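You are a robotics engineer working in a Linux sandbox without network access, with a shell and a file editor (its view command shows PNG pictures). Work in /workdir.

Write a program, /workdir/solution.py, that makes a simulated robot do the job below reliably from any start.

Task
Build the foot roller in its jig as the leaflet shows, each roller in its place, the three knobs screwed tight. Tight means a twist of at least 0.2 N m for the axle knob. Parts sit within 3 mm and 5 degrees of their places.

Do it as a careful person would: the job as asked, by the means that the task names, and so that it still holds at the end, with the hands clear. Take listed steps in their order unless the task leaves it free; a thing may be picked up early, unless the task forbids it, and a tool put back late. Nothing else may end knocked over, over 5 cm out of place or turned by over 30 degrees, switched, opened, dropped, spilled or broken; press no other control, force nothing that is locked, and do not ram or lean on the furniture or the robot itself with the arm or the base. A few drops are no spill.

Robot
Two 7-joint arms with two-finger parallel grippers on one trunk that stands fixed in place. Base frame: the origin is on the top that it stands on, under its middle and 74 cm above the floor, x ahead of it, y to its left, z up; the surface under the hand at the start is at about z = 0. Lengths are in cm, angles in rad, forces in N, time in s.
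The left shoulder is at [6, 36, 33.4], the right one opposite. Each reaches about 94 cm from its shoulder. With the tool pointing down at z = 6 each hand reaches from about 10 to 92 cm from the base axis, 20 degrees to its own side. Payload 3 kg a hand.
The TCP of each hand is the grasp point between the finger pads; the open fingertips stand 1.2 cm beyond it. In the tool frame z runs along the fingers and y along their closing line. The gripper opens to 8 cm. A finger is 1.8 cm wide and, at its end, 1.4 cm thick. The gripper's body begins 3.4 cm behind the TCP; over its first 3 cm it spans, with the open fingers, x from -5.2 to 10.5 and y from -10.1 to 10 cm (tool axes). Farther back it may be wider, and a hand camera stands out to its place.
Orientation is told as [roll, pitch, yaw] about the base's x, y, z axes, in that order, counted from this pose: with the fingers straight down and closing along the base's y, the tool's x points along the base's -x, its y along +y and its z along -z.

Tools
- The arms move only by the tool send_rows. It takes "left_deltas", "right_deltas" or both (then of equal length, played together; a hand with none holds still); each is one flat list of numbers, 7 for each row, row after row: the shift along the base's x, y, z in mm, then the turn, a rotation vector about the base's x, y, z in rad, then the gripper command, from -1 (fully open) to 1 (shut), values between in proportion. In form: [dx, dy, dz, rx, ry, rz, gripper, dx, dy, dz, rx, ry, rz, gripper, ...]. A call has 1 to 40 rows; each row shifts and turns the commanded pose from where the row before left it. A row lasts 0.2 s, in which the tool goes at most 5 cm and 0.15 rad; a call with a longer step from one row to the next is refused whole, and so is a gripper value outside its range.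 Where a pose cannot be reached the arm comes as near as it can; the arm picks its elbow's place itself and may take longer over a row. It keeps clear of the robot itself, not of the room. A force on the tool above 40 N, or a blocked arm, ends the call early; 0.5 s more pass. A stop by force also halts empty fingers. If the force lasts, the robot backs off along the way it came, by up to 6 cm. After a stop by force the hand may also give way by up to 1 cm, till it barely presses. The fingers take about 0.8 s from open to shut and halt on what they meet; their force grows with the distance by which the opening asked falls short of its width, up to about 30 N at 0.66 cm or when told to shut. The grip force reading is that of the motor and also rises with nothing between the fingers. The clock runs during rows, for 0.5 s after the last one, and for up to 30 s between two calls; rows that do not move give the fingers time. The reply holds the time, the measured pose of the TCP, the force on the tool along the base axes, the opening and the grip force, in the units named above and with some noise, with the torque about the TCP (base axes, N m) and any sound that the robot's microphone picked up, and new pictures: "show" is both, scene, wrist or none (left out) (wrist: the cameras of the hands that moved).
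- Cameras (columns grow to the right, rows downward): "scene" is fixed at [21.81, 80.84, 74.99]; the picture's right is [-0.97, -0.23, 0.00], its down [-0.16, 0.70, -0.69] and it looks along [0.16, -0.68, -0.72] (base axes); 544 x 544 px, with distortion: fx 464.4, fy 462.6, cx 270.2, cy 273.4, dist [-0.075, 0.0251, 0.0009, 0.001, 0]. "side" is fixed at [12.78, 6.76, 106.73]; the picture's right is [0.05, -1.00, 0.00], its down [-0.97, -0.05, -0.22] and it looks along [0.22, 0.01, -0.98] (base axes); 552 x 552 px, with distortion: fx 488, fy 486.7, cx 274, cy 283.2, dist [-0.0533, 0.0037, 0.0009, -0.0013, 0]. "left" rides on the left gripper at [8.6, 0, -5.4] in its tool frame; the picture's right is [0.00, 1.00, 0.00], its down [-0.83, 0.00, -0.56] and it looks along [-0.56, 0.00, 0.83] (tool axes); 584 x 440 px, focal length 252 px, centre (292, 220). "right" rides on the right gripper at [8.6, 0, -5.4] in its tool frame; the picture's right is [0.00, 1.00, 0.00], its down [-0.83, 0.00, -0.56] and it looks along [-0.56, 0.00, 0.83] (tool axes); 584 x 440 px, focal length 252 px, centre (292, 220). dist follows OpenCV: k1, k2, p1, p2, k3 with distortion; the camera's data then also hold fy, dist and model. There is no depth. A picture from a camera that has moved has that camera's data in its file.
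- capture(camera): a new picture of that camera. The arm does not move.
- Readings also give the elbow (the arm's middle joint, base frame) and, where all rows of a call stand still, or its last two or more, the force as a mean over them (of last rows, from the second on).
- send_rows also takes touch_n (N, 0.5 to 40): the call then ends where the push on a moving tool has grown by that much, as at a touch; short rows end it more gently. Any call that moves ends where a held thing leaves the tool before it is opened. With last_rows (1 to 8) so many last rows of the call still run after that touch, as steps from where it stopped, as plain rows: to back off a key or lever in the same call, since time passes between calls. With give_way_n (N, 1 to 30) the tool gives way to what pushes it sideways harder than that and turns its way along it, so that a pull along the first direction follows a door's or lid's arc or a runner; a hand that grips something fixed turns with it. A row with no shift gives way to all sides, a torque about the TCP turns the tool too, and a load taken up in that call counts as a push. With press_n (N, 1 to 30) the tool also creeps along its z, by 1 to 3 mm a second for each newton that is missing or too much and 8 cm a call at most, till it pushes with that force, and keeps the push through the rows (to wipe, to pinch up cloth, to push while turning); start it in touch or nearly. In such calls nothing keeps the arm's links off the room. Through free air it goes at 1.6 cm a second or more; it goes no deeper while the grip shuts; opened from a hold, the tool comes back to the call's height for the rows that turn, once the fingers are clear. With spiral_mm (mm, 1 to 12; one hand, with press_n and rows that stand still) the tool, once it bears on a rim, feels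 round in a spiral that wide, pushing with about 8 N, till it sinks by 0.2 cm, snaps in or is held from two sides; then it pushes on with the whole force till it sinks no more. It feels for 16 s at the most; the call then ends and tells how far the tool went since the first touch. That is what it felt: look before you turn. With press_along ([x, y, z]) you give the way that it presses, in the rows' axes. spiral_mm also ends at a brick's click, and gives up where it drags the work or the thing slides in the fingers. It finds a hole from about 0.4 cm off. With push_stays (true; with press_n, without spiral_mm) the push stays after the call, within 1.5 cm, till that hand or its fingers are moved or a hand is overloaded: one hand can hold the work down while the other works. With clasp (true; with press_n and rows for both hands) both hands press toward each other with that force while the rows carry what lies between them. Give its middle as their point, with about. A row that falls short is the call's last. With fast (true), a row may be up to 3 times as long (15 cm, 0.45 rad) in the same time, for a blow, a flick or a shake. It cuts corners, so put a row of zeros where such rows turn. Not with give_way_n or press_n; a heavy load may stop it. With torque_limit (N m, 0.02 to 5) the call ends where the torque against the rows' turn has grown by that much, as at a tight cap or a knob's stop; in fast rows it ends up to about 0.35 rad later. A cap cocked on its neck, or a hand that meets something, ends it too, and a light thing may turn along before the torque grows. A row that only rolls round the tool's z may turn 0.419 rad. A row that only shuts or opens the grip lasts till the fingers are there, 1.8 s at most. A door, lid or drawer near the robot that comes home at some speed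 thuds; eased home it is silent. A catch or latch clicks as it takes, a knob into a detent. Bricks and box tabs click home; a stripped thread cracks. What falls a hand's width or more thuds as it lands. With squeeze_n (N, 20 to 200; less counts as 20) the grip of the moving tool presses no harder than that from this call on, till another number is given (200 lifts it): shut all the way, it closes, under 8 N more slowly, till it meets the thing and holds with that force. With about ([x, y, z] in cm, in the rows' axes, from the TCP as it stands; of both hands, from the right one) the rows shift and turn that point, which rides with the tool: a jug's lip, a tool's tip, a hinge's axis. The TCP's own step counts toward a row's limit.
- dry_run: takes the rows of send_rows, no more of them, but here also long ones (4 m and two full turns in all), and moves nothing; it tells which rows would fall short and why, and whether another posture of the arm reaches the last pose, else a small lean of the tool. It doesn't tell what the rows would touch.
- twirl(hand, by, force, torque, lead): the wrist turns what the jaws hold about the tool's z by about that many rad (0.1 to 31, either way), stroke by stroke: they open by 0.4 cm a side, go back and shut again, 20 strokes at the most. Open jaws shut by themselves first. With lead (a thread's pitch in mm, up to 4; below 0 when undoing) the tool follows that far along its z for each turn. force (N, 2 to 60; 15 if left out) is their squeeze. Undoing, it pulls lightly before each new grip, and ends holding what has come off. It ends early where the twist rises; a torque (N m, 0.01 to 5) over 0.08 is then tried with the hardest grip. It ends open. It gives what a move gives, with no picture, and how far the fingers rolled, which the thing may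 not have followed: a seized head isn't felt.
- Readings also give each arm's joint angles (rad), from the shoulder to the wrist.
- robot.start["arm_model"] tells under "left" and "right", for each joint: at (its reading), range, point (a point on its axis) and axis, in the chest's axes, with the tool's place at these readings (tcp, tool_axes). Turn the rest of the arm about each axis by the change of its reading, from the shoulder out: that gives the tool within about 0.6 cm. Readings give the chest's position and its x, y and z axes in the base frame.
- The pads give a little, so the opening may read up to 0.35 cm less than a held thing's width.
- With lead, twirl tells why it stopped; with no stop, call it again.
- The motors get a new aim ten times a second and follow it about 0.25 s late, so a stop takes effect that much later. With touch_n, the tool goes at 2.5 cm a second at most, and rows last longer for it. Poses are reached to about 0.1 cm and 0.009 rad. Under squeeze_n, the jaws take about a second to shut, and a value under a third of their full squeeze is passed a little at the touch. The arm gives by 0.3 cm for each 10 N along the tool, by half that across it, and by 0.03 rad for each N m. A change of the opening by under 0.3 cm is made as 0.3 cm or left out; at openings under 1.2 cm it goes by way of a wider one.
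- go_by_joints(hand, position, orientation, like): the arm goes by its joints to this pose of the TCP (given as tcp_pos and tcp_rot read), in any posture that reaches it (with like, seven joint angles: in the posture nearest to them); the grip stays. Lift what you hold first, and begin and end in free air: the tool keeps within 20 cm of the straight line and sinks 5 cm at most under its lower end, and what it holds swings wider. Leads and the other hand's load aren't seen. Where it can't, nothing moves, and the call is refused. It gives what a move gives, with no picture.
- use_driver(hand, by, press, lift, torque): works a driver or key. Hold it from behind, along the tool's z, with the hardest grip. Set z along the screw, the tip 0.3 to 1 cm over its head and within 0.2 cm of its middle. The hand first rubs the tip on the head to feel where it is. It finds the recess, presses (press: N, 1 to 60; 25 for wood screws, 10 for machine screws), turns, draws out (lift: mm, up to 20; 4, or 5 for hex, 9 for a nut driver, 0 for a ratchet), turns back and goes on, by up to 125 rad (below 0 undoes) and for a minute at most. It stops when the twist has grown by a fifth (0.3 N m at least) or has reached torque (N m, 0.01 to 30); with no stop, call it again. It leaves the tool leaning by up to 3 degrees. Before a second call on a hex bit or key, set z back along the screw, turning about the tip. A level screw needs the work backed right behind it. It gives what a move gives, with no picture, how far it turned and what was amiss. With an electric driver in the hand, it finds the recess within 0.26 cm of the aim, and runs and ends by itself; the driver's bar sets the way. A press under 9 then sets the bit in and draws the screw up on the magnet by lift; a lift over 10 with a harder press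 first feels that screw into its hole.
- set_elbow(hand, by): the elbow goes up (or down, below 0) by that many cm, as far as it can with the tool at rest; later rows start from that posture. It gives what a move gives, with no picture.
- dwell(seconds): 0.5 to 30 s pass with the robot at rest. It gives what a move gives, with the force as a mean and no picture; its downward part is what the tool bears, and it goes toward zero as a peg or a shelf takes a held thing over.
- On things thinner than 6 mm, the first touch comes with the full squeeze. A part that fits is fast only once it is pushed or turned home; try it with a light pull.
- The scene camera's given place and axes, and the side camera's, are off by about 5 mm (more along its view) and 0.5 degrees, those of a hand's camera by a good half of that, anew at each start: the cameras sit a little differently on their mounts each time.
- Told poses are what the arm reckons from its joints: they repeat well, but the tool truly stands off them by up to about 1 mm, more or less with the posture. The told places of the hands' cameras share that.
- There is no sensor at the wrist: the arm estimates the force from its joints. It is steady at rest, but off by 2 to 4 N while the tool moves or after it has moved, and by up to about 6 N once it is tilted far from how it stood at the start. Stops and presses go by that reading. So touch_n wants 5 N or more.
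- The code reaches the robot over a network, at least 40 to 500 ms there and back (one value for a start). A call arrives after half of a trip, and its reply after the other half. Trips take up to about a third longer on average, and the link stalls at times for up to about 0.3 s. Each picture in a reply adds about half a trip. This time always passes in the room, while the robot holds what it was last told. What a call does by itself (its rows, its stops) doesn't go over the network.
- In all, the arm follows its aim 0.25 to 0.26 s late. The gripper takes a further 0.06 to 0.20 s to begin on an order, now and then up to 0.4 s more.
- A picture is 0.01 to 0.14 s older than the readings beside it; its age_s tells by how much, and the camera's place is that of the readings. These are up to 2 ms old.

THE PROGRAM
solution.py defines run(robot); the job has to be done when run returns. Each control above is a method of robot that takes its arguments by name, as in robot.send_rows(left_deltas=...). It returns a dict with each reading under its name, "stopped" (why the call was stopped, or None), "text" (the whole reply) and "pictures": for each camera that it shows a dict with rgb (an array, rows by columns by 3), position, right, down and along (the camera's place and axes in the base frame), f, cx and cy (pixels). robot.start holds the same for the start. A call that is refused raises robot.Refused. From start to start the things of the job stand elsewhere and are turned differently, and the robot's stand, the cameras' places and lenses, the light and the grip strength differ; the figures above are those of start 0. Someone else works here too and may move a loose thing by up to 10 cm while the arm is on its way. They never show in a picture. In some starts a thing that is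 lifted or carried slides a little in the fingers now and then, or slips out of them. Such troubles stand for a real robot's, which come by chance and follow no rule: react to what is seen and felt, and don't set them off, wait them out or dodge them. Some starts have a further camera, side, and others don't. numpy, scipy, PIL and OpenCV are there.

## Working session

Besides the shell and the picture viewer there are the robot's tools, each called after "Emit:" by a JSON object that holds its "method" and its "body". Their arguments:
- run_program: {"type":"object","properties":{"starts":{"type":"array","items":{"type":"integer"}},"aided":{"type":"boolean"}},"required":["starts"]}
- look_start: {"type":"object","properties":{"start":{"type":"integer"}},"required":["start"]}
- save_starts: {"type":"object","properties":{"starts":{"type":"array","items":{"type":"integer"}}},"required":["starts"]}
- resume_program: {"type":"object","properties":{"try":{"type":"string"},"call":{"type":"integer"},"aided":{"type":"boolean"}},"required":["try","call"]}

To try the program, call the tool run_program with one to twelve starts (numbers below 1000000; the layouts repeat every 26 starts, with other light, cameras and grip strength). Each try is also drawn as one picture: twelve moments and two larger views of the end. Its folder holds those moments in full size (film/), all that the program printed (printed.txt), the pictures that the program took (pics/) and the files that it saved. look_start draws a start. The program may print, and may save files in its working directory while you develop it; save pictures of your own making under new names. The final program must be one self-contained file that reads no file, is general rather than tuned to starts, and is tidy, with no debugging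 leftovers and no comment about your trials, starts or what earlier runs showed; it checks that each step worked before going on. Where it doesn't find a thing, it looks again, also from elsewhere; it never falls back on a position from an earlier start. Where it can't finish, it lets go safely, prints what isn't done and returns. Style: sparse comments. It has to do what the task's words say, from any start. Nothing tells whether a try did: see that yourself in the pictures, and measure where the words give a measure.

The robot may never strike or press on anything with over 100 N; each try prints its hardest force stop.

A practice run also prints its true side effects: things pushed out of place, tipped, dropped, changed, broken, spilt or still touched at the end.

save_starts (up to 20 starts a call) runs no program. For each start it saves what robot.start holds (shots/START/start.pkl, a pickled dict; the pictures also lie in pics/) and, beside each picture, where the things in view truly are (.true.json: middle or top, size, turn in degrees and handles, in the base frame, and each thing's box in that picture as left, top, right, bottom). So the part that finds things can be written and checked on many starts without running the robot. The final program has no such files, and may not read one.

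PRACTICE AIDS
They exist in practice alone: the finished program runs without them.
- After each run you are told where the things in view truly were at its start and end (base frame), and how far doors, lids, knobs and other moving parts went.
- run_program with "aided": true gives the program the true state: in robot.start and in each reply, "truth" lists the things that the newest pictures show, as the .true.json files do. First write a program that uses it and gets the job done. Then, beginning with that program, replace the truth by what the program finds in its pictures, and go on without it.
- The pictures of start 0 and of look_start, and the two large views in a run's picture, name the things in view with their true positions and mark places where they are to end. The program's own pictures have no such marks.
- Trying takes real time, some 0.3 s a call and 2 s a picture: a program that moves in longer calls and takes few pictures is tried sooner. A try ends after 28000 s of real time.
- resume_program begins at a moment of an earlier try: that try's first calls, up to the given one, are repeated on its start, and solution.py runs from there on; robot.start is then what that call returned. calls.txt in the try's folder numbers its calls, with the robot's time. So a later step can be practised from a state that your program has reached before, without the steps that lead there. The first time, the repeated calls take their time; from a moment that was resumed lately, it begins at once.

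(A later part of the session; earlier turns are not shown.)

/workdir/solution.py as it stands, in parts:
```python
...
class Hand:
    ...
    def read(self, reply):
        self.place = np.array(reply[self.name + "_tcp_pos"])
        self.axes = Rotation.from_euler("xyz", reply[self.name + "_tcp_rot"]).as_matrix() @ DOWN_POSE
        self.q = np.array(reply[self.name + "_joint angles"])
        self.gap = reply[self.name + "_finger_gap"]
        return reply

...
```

Emit:
{"method": "run_program", "body": {"starts": [1024,1025,1026,1027,1028,1029,1030,1031,1032,1033,1036,1049]}}

```text
start 1024: the program ran to its end; ended at 1188 s after 472 calls; force stops 0; side effects: none; picture: runs/050_start1024/film.png
truly, at the start (base frame, cm): axle board middle [24.4, 37.3, 7.5], turned 96.0 degrees; side board middle [35.7, 41.2, 0.8], turned -86.0 degrees; fluted roller middle [24.6, -3.2, 1.8], turned 160.0 degrees; studded roller middle [31.0, -18.6, 1.8], turned -106.0 degrees; fluted roller middle [9.0, -12.9, 1.8], turned -131.0 degrees; studded roller middle [33.0, -11.0, 1.8], turned 155.0 degrees; ridged roller middle [7.5, 9.0, 1.8], turned -124.0 degrees; studded roller middle [60.5, -9.7, 1.8], turned -86.0 degrees; fluted roller middle [17.1, 23.2, 1.8], turned -171.0 degrees; studded roller middle [26.9, 8.7, 1.8], turned -135.0 degrees; fluted roller middle [27.5, -29.2, 1.8], turned 75.0 degrees; axle knob middle [9.0, 21.5, 0.9], turned -158.0 degrees; axle knob middle [27.0, 17.5, 0.9], turned -105.0 degrees; axle knob middle [15.3, 15.7, 0.9], turned 25.0 degrees; foot roller leaflet middle [60.9, 24.1, 13.3], turned -72.0 degrees
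truly, at the end (base frame, cm): axle board middle [37.5, 16.0, 8.3], turned 90.0 degrees; side board middle [37.5, 16.0, 14.1], turned 90.0 degrees; fluted roller middle [37.6, 10.2, 4.2], turned 42.0 degrees; studded roller middle [37.5, 16.0, 11.4], turned 119.0 degrees; fluted roller middle [37.4, 21.8, 11.4], turned -12.0 degrees; studded roller middle [37.5, 21.8, 7.8], turned -145.0 degrees; ridged roller middle [37.6, 16.0, 7.8], turned 116.0 degrees; studded roller middle [37.6, 10.2, 7.8], turned -11.0 degrees; fluted roller middle [37.6, 10.2, 11.4], turned 145.0 degrees; studded roller middle [37.5, 16.0, 4.2], turned 135.0 degrees; fluted roller middle [37.5, 21.8, 4.2], turned -165.0 degrees; axle knob middle [37.5, 21.8, 15.8], turned -28.0 degrees; axle knob middle [37.5, 10.2, 15.8], turned -25.0 degrees; axle knob middle [37.5, 16.0, 15.8], turned -54.0 degrees
Trying again: the axle board part slipped out of the fingers.
Trying again: the right arm can't go on.
The foot roller is built and its three knobs are tight.

start 1025: the program ran to its end; ended at 1042 s after 402 calls; force stops 0; side effects: none; picture: runs/050_start1025/film.png
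truly, at the start (base frame, cm): axle board middle [26.5, 28.8, 7.5], turned -111.0 degrees; side board middle [35.6, 47.6, 0.8], turned 10.0 degrees; fluted roller middle [43.9, -6.2, 1.8], turned -169.0 degrees; studded roller middle [17.1, 16.2, 1.8], turned 88.0 degrees; fluted roller middle [24.1, -25.8, 1.8], turned -167.0 degrees; studded roller middle [51.7, 6.5, 1.8], turned 119.0 degrees; ridged roller middle [18.5, -12.8, 1.8], turned -3.0 degrees; studded roller middle [38.3, -30.2, 1.8], turned 99.0 degrees; fluted roller middle [59.6, -25.2, 1.8], turned -145.0 degrees; studded roller middle [40.9, 27.8, 1.8], turned 148.0 degrees; fluted roller middle [39.3, -18.0, 1.8], turned 176.0 degrees; axle knob middle [29.2, 4.9, 0.9], turned 106.0 degrees; axle knob middle [39.8, 39.8, 0.9], turned -141.0 degrees; axle knob middle [19.4, 10.4, 0.9], turned -112.0 degrees; foot roller leaflet middle [67.1, 11.8, 13.3], turned -89.0 degrees
truly, at the end (base frame, cm): axle board middle [37.5, 11.0, 8.3], turned -90.0 degrees; side board middle [37.5, 11.0, 14.1], turned -91.0 degrees; fluted roller middle [37.4, 5.2, 4.2], turned -169.0 degrees; studded roller middle [37.5, 16.7, 7.8], turned 28.0 degrees; fluted roller middle [37.5, 16.7, 11.4], turned -107.0 degrees; studded roller middle [37.5, 5.1, 7.8], turned 44.0 degrees; ridged roller middle [37.5, 11.0, 7.8], turned -79.0 degrees; studded roller middle [37.5, 10.9, 4.2], turned 83.0 degrees; fluted roller middle [37.5, 16.7, 4.2], turned 169.0 degrees; studded roller middle [37.5, 11.0, 11.4], turned 14.0 degrees; fluted roller middle [37.5, 5.1, 11.4], turned 162.0 degrees; axle knob middle [37.5, 16.8, 15.8], turned 152.0 degrees; axle knob middle [37.5, 5.2, 15.8], turned 33.0 degrees; axle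 knob middle [37.5, 11.0, 15.8], turned -179.0 degrees
The foot roller is built and its three knobs are tight.

start 1026: the program ran to its end; ended at 1322 s after 483 calls; force stops 0; side effects: none; picture: runs/050_start1026/film.png
truly, at the start (base frame, cm): axle board middle [25.5, 35.8, 7.5], turned 117.0 degrees; side board middle [21.0, 54.9, 0.8], turned -165.0 degrees; fluted roller middle [6.5, -11.4, 1.8], turned 152.0 degrees; studded roller middle [21.6, 7.4, 1.8], turned -7.0 degrees; fluted roller middle [46.3, -11.6, 1.8], turned -18.0 degrees; studded roller middle [30.8, 1.5, 1.8], turned -32.0 degrees; ridged roller middle [22.4, -12.1, 1.8], turned 23.0 degrees; studded roller middle [38.5, -3.1, 1.8], turned 24.0 degrees; fluted roller middle [35.3, -13.0, 1.8], turned 175.0 degrees; studded roller middle [22.4, 18.2, 1.8], turned -98.0 degrees; fluted roller middle [47.6, 1.9, 1.8], turned -95.0 degrees; axle knob middle [48.1, 18.5, 0.9], turned -70.0 degrees; axle knob middle [15.3, 24.2, 0.9], turned -71.0 degrees; axle knob middle [10.0, 7.7, 0.9], turned -106.0 degrees; foot roller leaflet middle [66.1, 18.5, 13.3], turned -88.0 degrees
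truly, at the end (base frame, cm): axle board middle [37.5, 15.9, 8.3], turned 90.0 degrees; side board middle [37.5, 15.9, 14.1], turned -89.0 degrees; fluted roller middle [37.5, 21.7, 11.4], turned 136.0 degrees; studded roller middle [37.6, 21.7, 7.8], turned 97.0 degrees; fluted roller middle [37.5, 21.7, 4.2], turned -48.0 degrees; studded roller middle [37.6, 15.9, 11.4], turned -151.0 degrees; ridged roller middle [37.6, 15.9, 7.8], turned -51.0 degrees; studded roller middle [37.6, 10.2, 7.8], turned -97.0 degrees; fluted roller middle [37.6, 10.1, 11.4], turned 70.0 degrees; studded roller middle [37.6, 15.9, 4.2], turned 157.0 degrees; fluted roller middle [37.6, 10.1, 4.2], turned -79.0 degrees; axle knob middle [37.6, 10.1, 15.8], turned -133.0 degrees; axle knob middle [37.5, 21.7, 15.8], turned -75.0 degrees; axle knob middle [37.5, 15.9, 15.8], turned 106.0 degrees; foot roller leaflet middle [66.1, 18.5, 13.3], turned -88.0 degrees
Trying again: the side board part slipped out of the fingers.
The foot roller is built and its three knobs are tight.

start 1027: the program ran to its end; ended at 1126 s after 390 calls; force stops 0; side effects: none; picture: runs/050_start1027/film.png
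truly, at the start (base frame, cm): axle board middle [49.5, 13.0, 7.5], turned -81.0 degrees; side board middle [33.4, 31.8, 0.8], turned -81.0 degrees; fluted roller middle [50.4, -45.3, 1.8], turned 68.0 degrees; studded roller middle [30.6, -24.6, 1.8], turned 143.0 degrees; fluted roller middle [48.3, -20.0, 1.8], turned 30.0 degrees; studded roller middle [24.2, -16.8, 1.8], turned 125.0 degrees; ridged roller middle [42.5, -44.7, 1.8], turned -142.0 degrees; studded roller middle [25.1, -32.7, 1.8], turned -65.0 degrees; fluted roller middle [22.3, -3.8, 1.8], turned -20.0 degrees; studded roller middle [56.1, -24.0, 1.8], turned -81.0 degrees; fluted roller middle [8.8, -6.9, 1.8], turned -68.0 degrees; axle knob middle [24.3, 7.8, 0.9], turned -60.0 degrees; axle knob middle [41.0, 17.3, 0.9], turned 179.0 degrees; axle knob middle [41.2, -19.7, 0.9], turned 38.0 degrees; foot roller leaflet middle [66.1, 8.4, 13.3], turned -90.0 degrees
truly, at the end (base frame, cm): axle board middle [37.5, 0.9, 8.3], turned -90.0 degrees; side board middle [37.5, 0.9, 14.1], turned -90.0 degrees; fluted roller middle [37.5, 6.7, 4.2], turned -142.0 degrees; studded roller middle [37.5, 1.0, 4.2], turned -127.0 degrees; fluted roller middle [37.5, -4.8, 11.4], turned -61.0 degrees; studded roller middle [37.5, 6.8, 7.8], turned -86.0 degrees; ridged roller middle [37.5, 1.0, 7.8], turned 35.0 degrees; studded roller middle [37.4, 0.9, 11.4], turned 11.0 degrees; fluted roller middle [37.4, -4.8, 4.2], turned 25.0 degrees; studded roller middle [37.4, -4.9, 7.8], turned -123.0 degrees; fluted roller middle [37.5, 6.7, 11.4], turned 50.0 degrees; axle knob middle [37.4, -4.9, 15.8], turned 156.0 degrees; axle knob middle [37.5, 6.7, 15.8], turned 171.0 degrees; axle knob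 middle [37.5, 0.9, 15.8], turned 153.0 degrees; foot roller leaflet middle [66.1, 8.4, 13.3], turned -90.0 degrees
The foot roller is built and its three knobs are tight.

start 1028: the program ran to its end; ended at 1078 s after 429 calls; force stops 0; side effects: none; picture: runs/050_start1028/film.png
truly, at the start (base frame, cm): axle board middle [28.2, 36.0, 7.5], turned -88.0 degrees; side board middle [48.1, 33.1, 0.8], turned 27.0 degrees; fluted roller middle [38.8, -35.4, 1.8], turned 101.0 degrees; studded roller middle [37.2, -26.2, 1.8], turned -52.0 degrees; fluted roller middle [22.7, -38.3, 1.8], turned -4.0 degrees; studded roller middle [23.2, 10.4, 1.8], turned -5.0 degrees; ridged roller middle [29.0, -19.1, 1.8], turned 141.0 degrees; studded roller middle [29.2, -5.7, 1.8], turned 1.0 degrees; fluted roller middle [20.4, -18.5, 1.8], turned -98.0 degrees; studded roller middle [19.3, -27.3, 1.8], turned 16.0 degrees; fluted roller middle [28.6, -30.3, 1.8], turned -66.0 degrees; axle knob middle [21.5, 22.8, 0.9], turned -154.0 degrees; axle knob middle [14.0, 10.5, 0.9], turned -98.0 degrees; axle knob middle [18.3, -4.0, 0.9], turned 103.0 degrees; foot roller leaflet middle [55.0, 0.6, 13.3], turned -88.0 degrees
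truly, at the end (base frame, cm): axle board middle [37.5, 6.0, 8.3], turned -90.0 degrees; side board middle [37.5, 5.9, 14.1], turned 90.0 degrees; fluted roller middle [37.5, 0.2, 4.2], turned 118.0 degrees; studded roller middle [37.6, 11.7, 7.8], turned -125.0 degrees; fluted roller middle [37.6, 11.7, 11.4], turned -92.0 degrees; studded roller middle [37.5, 5.9, 4.2], turned -111.0 degrees; ridged roller middle [37.5, 5.9, 7.8], turned -101.0 degrees; studded roller middle [37.5, 0.2, 7.8], turned -105.0 degrees; fluted roller middle [37.6, 11.7, 4.2], turned -68.0 degrees; studded roller middle [37.5, 5.9, 11.4], turned 33.0 degrees; fluted roller middle [37.5, 0.1, 11.4], turned -111.0 degrees; axle knob middle [37.5, 0.2, 15.8], turned 147.0 degrees; axle knob middle [37.5, 11.8, 15.8], turned 148.0 degrees; axle knob middle [37.5, 6.0, 15.8], turned 12.0 degrees; foot roller leaflet middle [55.0, 0.6, 13.3], turned -88.0 degrees
Trying again: the studded part slipped out of the fingers.
The foot roller is built and its three knobs are tight.

start 1029: the program ran to its end; ended at 1017 s after 399 calls; force stops 1, the hardest at 40 N; side effects: none; picture: runs/050_start1029/film.png
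truly, at the start (base frame, cm): axle board middle [17.7, 27.0, 7.5], turned 88.0 degrees; side board middle [41.2, 31.6, 0.8], turned 14.0 degrees; fluted roller middle [48.4, -2.6, 1.8], turned -128.0 degrees; studded roller middle [25.2, -26.7, 1.8], turned -73.0 degrees; fluted roller middle [44.2, -19.6, 1.8], turned 4.0 degrees; studded roller middle [27.7, -17.3, 1.8], turned -11.0 degrees; ridged roller middle [15.9, -17.9, 1.8], turned -31.0 degrees; studded roller middle [31.2, -40.2, 1.8], turned 121.0 degrees; fluted roller middle [53.1, -18.9, 1.8], turned 3.0 degrees; studded roller middle [48.0, -12.5, 1.8], turned -102.0 degrees; fluted roller middle [16.2, -6.3, 1.8], turned -138.0 degrees; axle knob middle [49.6, 12.3, 0.9], turned -171.0 degrees; axle knob middle [35.8, -9.6, 0.9], turned 13.0 degrees; axle knob middle [26.3, 16.7, 0.9], turned 74.0 degrees; foot roller leaflet middle [65.0, 14.2, 13.3], turned -89.0 degrees
truly, at the end (base frame, cm): axle board middle [37.5, 6.0, 8.3], turned 90.0 degrees; side board middle [37.6, 5.9, 14.1], turned 90.0 degrees; fluted roller middle [37.5, 0.2, 11.4], turned 113.0 degrees; studded roller middle [37.5, 0.2, 7.8], turned -28.0 degrees; fluted roller middle [37.5, 0.1, 4.2], turned 18.0 degrees; studded roller middle [37.6, 11.8, 7.8], turned -57.0 degrees; ridged roller middle [37.5, 6.0, 7.8], turned -1.0 degrees; studded roller middle [37.5, 5.9, 11.4], turned -150.0 degrees; fluted roller middle [37.5, 11.7, 4.2], turned -42.0 degrees; studded roller middle [37.5, 6.0, 4.2], turned -164.0 degrees; fluted roller middle [37.6, 11.8, 11.4], turned 163.0 degrees; axle knob middle [37.5, 0.2, 15.8], turned 95.0 degrees; axle knob middle [37.5, 11.8, 15.8], turned 6.0 degrees; axle knob middle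 [37.5, 6.0, 15.8], turned 144.0 degrees
The foot roller is built and its three knobs are tight.

start 1030: the program ran to its end; ended at 1020 s after 392 calls; force stops 0; side effects: none; picture: runs/050_start1030/film.png
truly, at the start (base frame, cm): axle board middle [26.8, 41.8, 7.5], turned -107.0 degrees; side board middle [21.3, 21.6, 0.8], turned 2.0 degrees; fluted roller middle [39.4, -33.2, 1.8], turned 52.0 degrees; studded roller middle [22.8, -14.2, 1.8], turned -152.0 degrees; fluted roller middle [28.5, 7.2, 1.8], turned -162.0 degrees; studded roller middle [21.4, 13.2, 1.8], turned 160.0 degrees; ridged roller middle [14.6, -22.1, 1.8], turned 43.0 degrees; studded roller middle [53.8, -21.2, 1.8], turned -135.0 degrees; fluted roller middle [33.7, -9.4, 1.8], turned -177.0 degrees; studded roller middle [24.1, -26.0, 1.8], turned -51.0 degrees; fluted roller middle [16.8, 5.6, 1.8], turned -2.0 degrees; axle knob middle [42.1, 21.1, 0.9], turned -118.0 degrees; axle knob middle [42.3, 32.8, 0.9], turned -149.0 degrees; axle knob middle [29.3, -19.4, 0.9], turned 24.0 degrees; foot roller leaflet middle [57.9, 9.2, 13.3], turned -91.0 degrees
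truly, at the end (base frame, cm): axle board middle [37.5, 6.0, 8.3], turned -90.0 degrees; side board middle [37.5, 6.0, 14.1], turned -90.0 degrees; fluted roller middle [37.5, 11.9, 4.2], turned 37.0 degrees; studded roller middle [37.6, 11.9, 7.8], turned 119.0 degrees; fluted roller middle [37.4, 0.2, 11.4], turned 106.0 degrees; studded roller middle [37.4, 6.0, 4.2], turned 40.0 degrees; ridged roller middle [37.5, 6.0, 7.8], turned 78.0 degrees; studded roller middle [37.4, 0.2, 7.8], turned -138.0 degrees; fluted roller middle [37.4, 0.2, 4.2], turned 168.0 degrees; studded roller middle [37.5, 6.0, 11.4], turned 9.0 degrees; fluted roller middle [37.6, 11.8, 11.4], turned 59.0 degrees; axle knob middle [37.5, 11.8, 15.8], turned 129.0 degrees; axle knob middle [37.5, 0.2, 15.8], turned 111.0 degrees; axle knob middle [37.5, 6.0, 15.8], turned 151.0 degrees
Trying again: the axle board part slipped out of the fingers.
The foot roller is built and its three knobs are tight.

start 1031: the program ran to its end; ended at 1122 s after 436 calls; force stops 0; side effects: none; picture: runs/050_start1031/film.png
truly, at the start (base frame, cm): axle board middle [27.1, 51.2, 7.5], turned -126.0 degrees; side board middle [42.8, 39.7, 0.8], turned 94.0 degrees; fluted roller middle [42.0, -17.5, 1.8], turned 90.0 degrees; studded roller middle [22.5, 35.2, 1.8], turned -87.0 degrees; fluted roller middle [39.9, -4.0, 1.8], turned -137.0 degrees; studded roller middle [37.6, -27.8, 1.8], turned 122.0 degrees; ridged roller middle [15.9, -19.3, 1.8], turned -172.0 degrees; studded roller middle [32.2, 0.0, 1.8], turned -100.0 degrees; fluted roller middle [11.4, 4.9, 1.8], turned 98.0 degrees; studded roller middle [25.4, 4.6, 1.8], turned -98.0 degrees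; fluted roller middle [22.8, -8.4, 1.8], turned 159.0 degrees; axle knob middle [44.8, 23.7, 0.9], turned 171.0 degrees; axle knob middle [27.3, 15.4, 0.9], turned -16.0 degrees; axle knob middle [27.8, -29.0, 0.9], turned -137.0 degrees; foot roller leaflet middle [66.5, 12.1, 13.3], turned -88.0 degrees
truly, at the end (base frame, cm): axle board middle [37.5, 16.0, 8.3], turned -90.0 degrees; side board middle [37.5, 16.0, 14.1], turned -91.0 degrees; fluted roller middle [37.4, 10.2, 11.4], turned 179.0 degrees; studded roller middle [37.4, 15.9, 11.4], turned -178.0 degrees; fluted roller middle [37.4, 10.2, 4.2], turned -137.0 degrees; studded roller middle [37.5, 21.7, 7.8], turned 107.0 degrees; ridged roller middle [37.4, 15.9, 7.8], turned -143.0 degrees; studded roller middle [37.4, 10.2, 7.8], turned -128.0 degrees; fluted roller middle [37.5, 21.8, 11.4], turned 68.0 degrees; studded roller middle [37.5, 15.9, 4.2], turned -160.0 degrees; fluted roller middle [37.5, 21.8, 4.2], turned 129.0 degrees; axle knob middle [37.6, 21.8, 15.8], turned 91.0 degrees; axle knob middle [37.5, 10.2, 15.8], turned 64.0 degrees; axle knob middle [37.5, 16.0, 15.8], turned 151.0 degrees
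The foot roller is built and its three knobs are tight.

start 1032: the program ran to its end; ended at 1119 s after 443 calls; force stops 0; side effects: none; picture: runs/050_start1032/film.png
truly, at the start (base frame, cm): axle board middle [27.4, 34.4, 7.5], turned -94.0 degrees; side board middle [47.4, 14.3, 0.8], turned -81.0 degrees; fluted roller middle [25.4, -0.2, 1.8], turned 0.0 degrees; studded roller middle [32.6, -20.3, 1.8], turned -102.0 degrees; fluted roller middle [30.9, -34.4, 1.8], turned 176.0 degrees; studded roller middle [46.5, -25.4, 1.8], turned -129.0 degrees; ridged roller middle [16.1, -23.4, 1.8], turned -70.0 degrees; studded roller middle [48.3, -5.3, 1.8], turned 145.0 degrees; fluted roller middle [17.4, 3.0, 1.8], turned -177.0 degrees; studded roller middle [41.3, -18.5, 1.8], turned -89.0 degrees; fluted roller middle [24.3, -14.4, 1.8], turned -80.0 degrees; axle knob middle [23.0, 17.3, 0.9], turned 11.0 degrees; axle knob middle [16.0, -15.4, 0.9], turned 44.0 degrees; axle knob middle [40.0, 27.0, 0.9], turned 135.0 degrees; foot roller leaflet middle [65.2, 9.1, 13.3], turned -93.0 degrees
truly, at the end (base frame, cm): axle board middle [37.5, 10.9, 8.3], turned -90.0 degrees; side board middle [37.5, 11.0, 14.1], turned -91.0 degrees; fluted roller middle [37.4, 5.1, 4.2], turned -30.0 degrees; studded roller middle [37.5, 11.0, 11.4], turned 152.0 degrees; fluted roller middle [37.5, 5.2, 11.4], turned 114.0 degrees; studded roller middle [37.4, 11.0, 4.2], turned 156.0 degrees; ridged roller middle [37.5, 11.0, 7.8], turned 94.0 degrees; studded roller middle [37.4, 5.2, 7.8], turned 22.0 degrees; fluted roller middle [37.5, 16.8, 11.4], turned -103.0 degrees; studded roller middle [37.5, 16.8, 7.8], turned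 -17.0 degrees; fluted roller middle [37.5, 16.8, 4.2], turned -51.0 degrees; axle knob middle [37.5, 5.1, 15.8], turned -40.0 degrees; axle knob middle [37.5, 10.9, 15.8], turned 20.0 degrees; axle knob middle [37.5, 16.7, 15.8], turned 114.0 degrees
The foot roller is built and its three knobs are tight.

start 1033: the program ran to its end; ended at 1315 s after 466 calls; force stops 0; side effects: none; picture: runs/050_start1033/film.png
truly, at the start (base frame, cm): axle board middle [20.3, 7.0, 7.5], turned 27.0 degrees; side board middle [40.3, 9.6, 0.8], turned 62.0 degrees; fluted roller middle [34.7, -6.4, 1.8], turned -169.0 degrees; studded roller middle [12.1, -17.4, 1.8], turned -29.0 degrees; fluted roller middle [54.8, -67.7, 1.8], turned -108.0 degrees; studded roller middle [25.8, -49.8, 1.8], turned 165.0 degrees; ridged roller middle [46.8, -42.1, 1.8], turned 135.0 degrees; studded roller middle [27.0, -59.5, 1.8], turned 157.0 degrees; fluted roller middle [12.1, -50.0, 1.8], turned -124.0 degrees; studded roller middle [19.7, -61.3, 1.8], turned -17.0 degrees; fluted roller middle [35.9, -44.9, 1.8], turned -104.0 degrees; axle knob middle [25.0, -29.4, 0.9], turned -13.0 degrees; axle knob middle [48.2, -17.8, 0.9], turned -43.0 degrees; axle knob middle [25.2, -6.2, 0.9], turned 145.0 degrees; foot roller leaflet middle [63.6, -20.2, 13.3], turned -87.0 degrees
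truly, at the end (base frame, cm): axle board middle [37.5, -24.0, 8.3], turned -90.0 degrees; side board middle [37.5, -24.0, 14.1], turned 90.0 degrees; fluted roller middle [37.5, -29.8, 4.2], turned 146.0 degrees; studded roller middle [37.5, -29.8, 7.8], turned -15.0 degrees; fluted roller middle [37.5, -18.2, 4.2], turned 87.0 degrees; studded roller middle [37.5, -24.0, 11.4], turned 105.0 degrees; ridged roller middle [37.5, -23.9, 7.8], turned 76.0 degrees; studded roller middle [37.5, -24.0, 4.2], turned -173.0 degrees; fluted roller middle [37.5, -18.2, 11.4], turned 56.0 degrees; studded roller middle [37.6, -18.2, 7.8], turned 106.0 degrees; fluted roller middle [37.5, -29.8, 11.4], turned -120.0 degrees; axle knob middle [37.5, -18.2, 15.8], turned 27.0 degrees; axle knob middle [37.5, -24.0, 15.8], turned -91.0 degrees; axle knob middle [37.5, -29.8, 15.8], turned 168.0 degrees; foot roller leaflet middle [63.6, -20.2, 13.3], turned -87.0 degrees
The foot roller is built and its three knobs are tight.

start 1036: the program ran to its end; ended at 998 s after 390 calls; force stops 0; side effects: none; picture: runs/050_start1036/film.png
truly, at the start (base frame, cm): axle board middle [21.7, 27.9, 7.5], turned -81.0 degrees; side board middle [46.1, 24.2, 0.8], turned -103.0 degrees; fluted roller middle [27.1, -3.8, 1.8], turned -99.0 degrees; studded roller middle [38.6, -49.7, 1.8], turned 179.0 degrees; fluted roller middle [23.7, -28.3, 1.8], turned 86.0 degrees; studded roller middle [35.3, -29.0, 1.8], turned 34.0 degrees; ridged roller middle [37.3, -21.2, 1.8], turned -160.0 degrees; studded roller middle [48.4, -3.0, 1.8], turned 14.0 degrees; fluted roller middle [17.0, 1.1, 1.8], turned -23.0 degrees; studded roller middle [5.3,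 -21.5, 1.8], turned -26.0 degrees; fluted roller middle [49.1, -17.7, 1.8], turned -120.0 degrees; axle knob middle [10.3, 17.4, 0.9], turned -42.0 degrees; axle knob middle [30.3, 13.0, 0.9], turned -133.0 degrees; axle knob middle [15.0, -6.0, 0.9], turned 18.0 degrees; foot roller leaflet middle [66.3, -10.3, 13.3], turned -88.0 degrees
truly, at the end (base frame, cm): axle board middle [37.5, -4.1, 8.3], turned -90.0 degrees; side board middle [37.6, -4.0, 14.1], turned -90.0 degrees; fluted roller middle [37.5, 1.8, 4.2], turned -174.0 degrees; studded roller middle [37.5, -4.0, 4.2], turned -76.0 degrees; fluted roller middle [37.5, -9.9, 11.4], turned 161.0 degrees; studded roller middle [37.4, -9.9, 7.8], turned 169.0 degrees; ridged roller middle [37.5, -4.0, 7.8], turned 171.0 degrees; studded roller middle [37.5, 1.8, 7.8], turned 59.0 degrees; fluted roller middle [37.6, 1.7, 11.4], turned -112.0 degrees; studded roller middle [37.5, -4.1, 11.4], turned 47.0 degrees; fluted roller middle [37.5, -9.9, 4.2], turned -75.0 degrees; axle knob middle [37.5, 1.7, 15.8], turned -34.0 degrees; axle knob middle [37.5, -9.9, 15.8], turned -30.0 degrees; axle knob middle [37.5, -4.1, 15.8], turned -50.0 degrees; foot roller leaflet middle [66.3, -10.3, 13.3], turned -88.0 degrees
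The foot roller is built and its three knobs are tight.

start 1049: the program ran to its end; ended at 1235 s after 480 calls; force stops 0; side effects: none; picture: runs/050_start1049/film.png
truly, at the start (base frame, cm): axle board middle [18.0, 6.2, 7.5], turned 5.0 degrees; side board middle [44.8, -0.2, 0.8], turned 134.0 degrees; fluted roller middle [38.7, -60.2, 1.8], turned -98.0 degrees; studded roller middle [24.9, -18.9, 1.8], turned -129.0 degrees; fluted roller middle [25.3, -64.6, 1.8], turned -96.0 degrees; studded roller middle [53.3, -58.5, 1.8], turned 70.0 degrees; ridged roller middle [25.1, -42.5, 1.8], turned 131.0 degrees; studded roller middle [48.1, -48.0, 1.8], turned 149.0 degrees; fluted roller middle [2.5, -49.7, 1.8], turned 74.0 degrees; studded roller middle [49.8, -25.7, 1.8], turned -56.0 degrees; fluted roller middle [39.0, -42.3, 1.8], turned -120.0 degrees; axle knob middle [18.5, -46.3, 0.9], turned -157.0 degrees; axle knob middle [26.2, -50.6, 0.9], turned -163.0 degrees; axle knob middle [36.6, -51.5, 0.9], turned -173.0 degrees; foot roller leaflet middle [65.5, -30.9, 13.3], turned -87.0 degrees
truly, at the end (base frame, cm): axle board middle [37.6, -24.1, 8.3], turned -90.0 degrees; side board middle [37.6, -24.1, 14.1], turned 90.0 degrees; fluted roller middle [37.6, -29.9, 11.4], turned -32.0 degrees; studded roller middle [37.6, -18.3, 7.8], turned -162.0 degrees; fluted roller middle [37.5, -18.3, 4.2], turned -51.0 degrees; studded roller middle [37.6, -29.8, 7.8], turned 70.0 degrees; ridged roller middle [37.6, -24.0, 7.8], turned 162.0 degrees; studded roller middle [37.5, -24.0, 4.2], turned 119.0 degrees; fluted roller middle [37.6, -18.3, 11.4], turned 165.0 degrees; studded roller middle [37.6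, -24.1, 11.4], turned -11.0 degrees; fluted roller middle [37.6, -29.8, 4.2], turned -90.0 degrees; axle knob middle [37.5, -18.3, 15.8], turned 165.0 degrees; axle knob middle [37.5, -24.1, 15.8], turned 113.0 degrees; axle knob middle [37.6, -29.9, 15.8], turned -132.0 degrees
Trying again: the fluted part slipped out of the fingers.
The foot roller is built and its three knobs are tight.
```

```bash
cd /workdir && cmp solution.py sol_050.py && echo same && python3 -c "import ast;ast.parse(open('solution.py').read());print('parses')" && wc -l solution.py && grep -nE "open\(|pickle|truth|np\.load|imread|imwrite|json" solution.py; grep -nE "#" solution.py | head -40; grep -n "torque" solution.py
```

```text
same
parses
1775 solution.py
16:# The leaflet's order: three layers of rollers, each told from one end of the row to the other.
22:# Sizes in cm.
31:# The lean of an axle board that has toppled onto a long edge and the tips of its axles.
188:# Half length, half width, rounding and height of each outline.
304:# A straight way in along the fingers: its end, where it begins, and the postures on it.
366:                # Near a stretched wrist the robot would swing its elbow round by itself.
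394:        # The slack that is asked for grows with the distance from the two ends, up to a wish.
892:# How each part is taken: the TCP's height over its foot, the opening, and the widths that mean it is held.
897:# The tilts at which the hand still clears the table when it sets a part down.
993:        # Fingers that have lost a part over the build may close on an axle.
1162:# A step puts a part of this kind over that axle (-1, 0 or 1), with its foot at that height.
1170:# A knob that is stiff before it has turned this far is not yet down on the board.
1173:# How far off its place each part may come down and still go in.
1233:    # Finding things
1332:    # Taking parts
1519:    # Building
1548:                # It swings in the fingers toward the end that has landed on the fence.
1587:        # The thread may have drawn the knob in, and the arm must not pull on it.
1665:            # What slips right over its place may still get there, and so may a roller that is far down its axle.
1047:        options = {"torque": 0.35, "lead": 1.0} if angle > 0 else {"lead": -1.0}
1596:            if "rose to the torque" in reply["text"] and rolled > LEAST_SCREWING:
```

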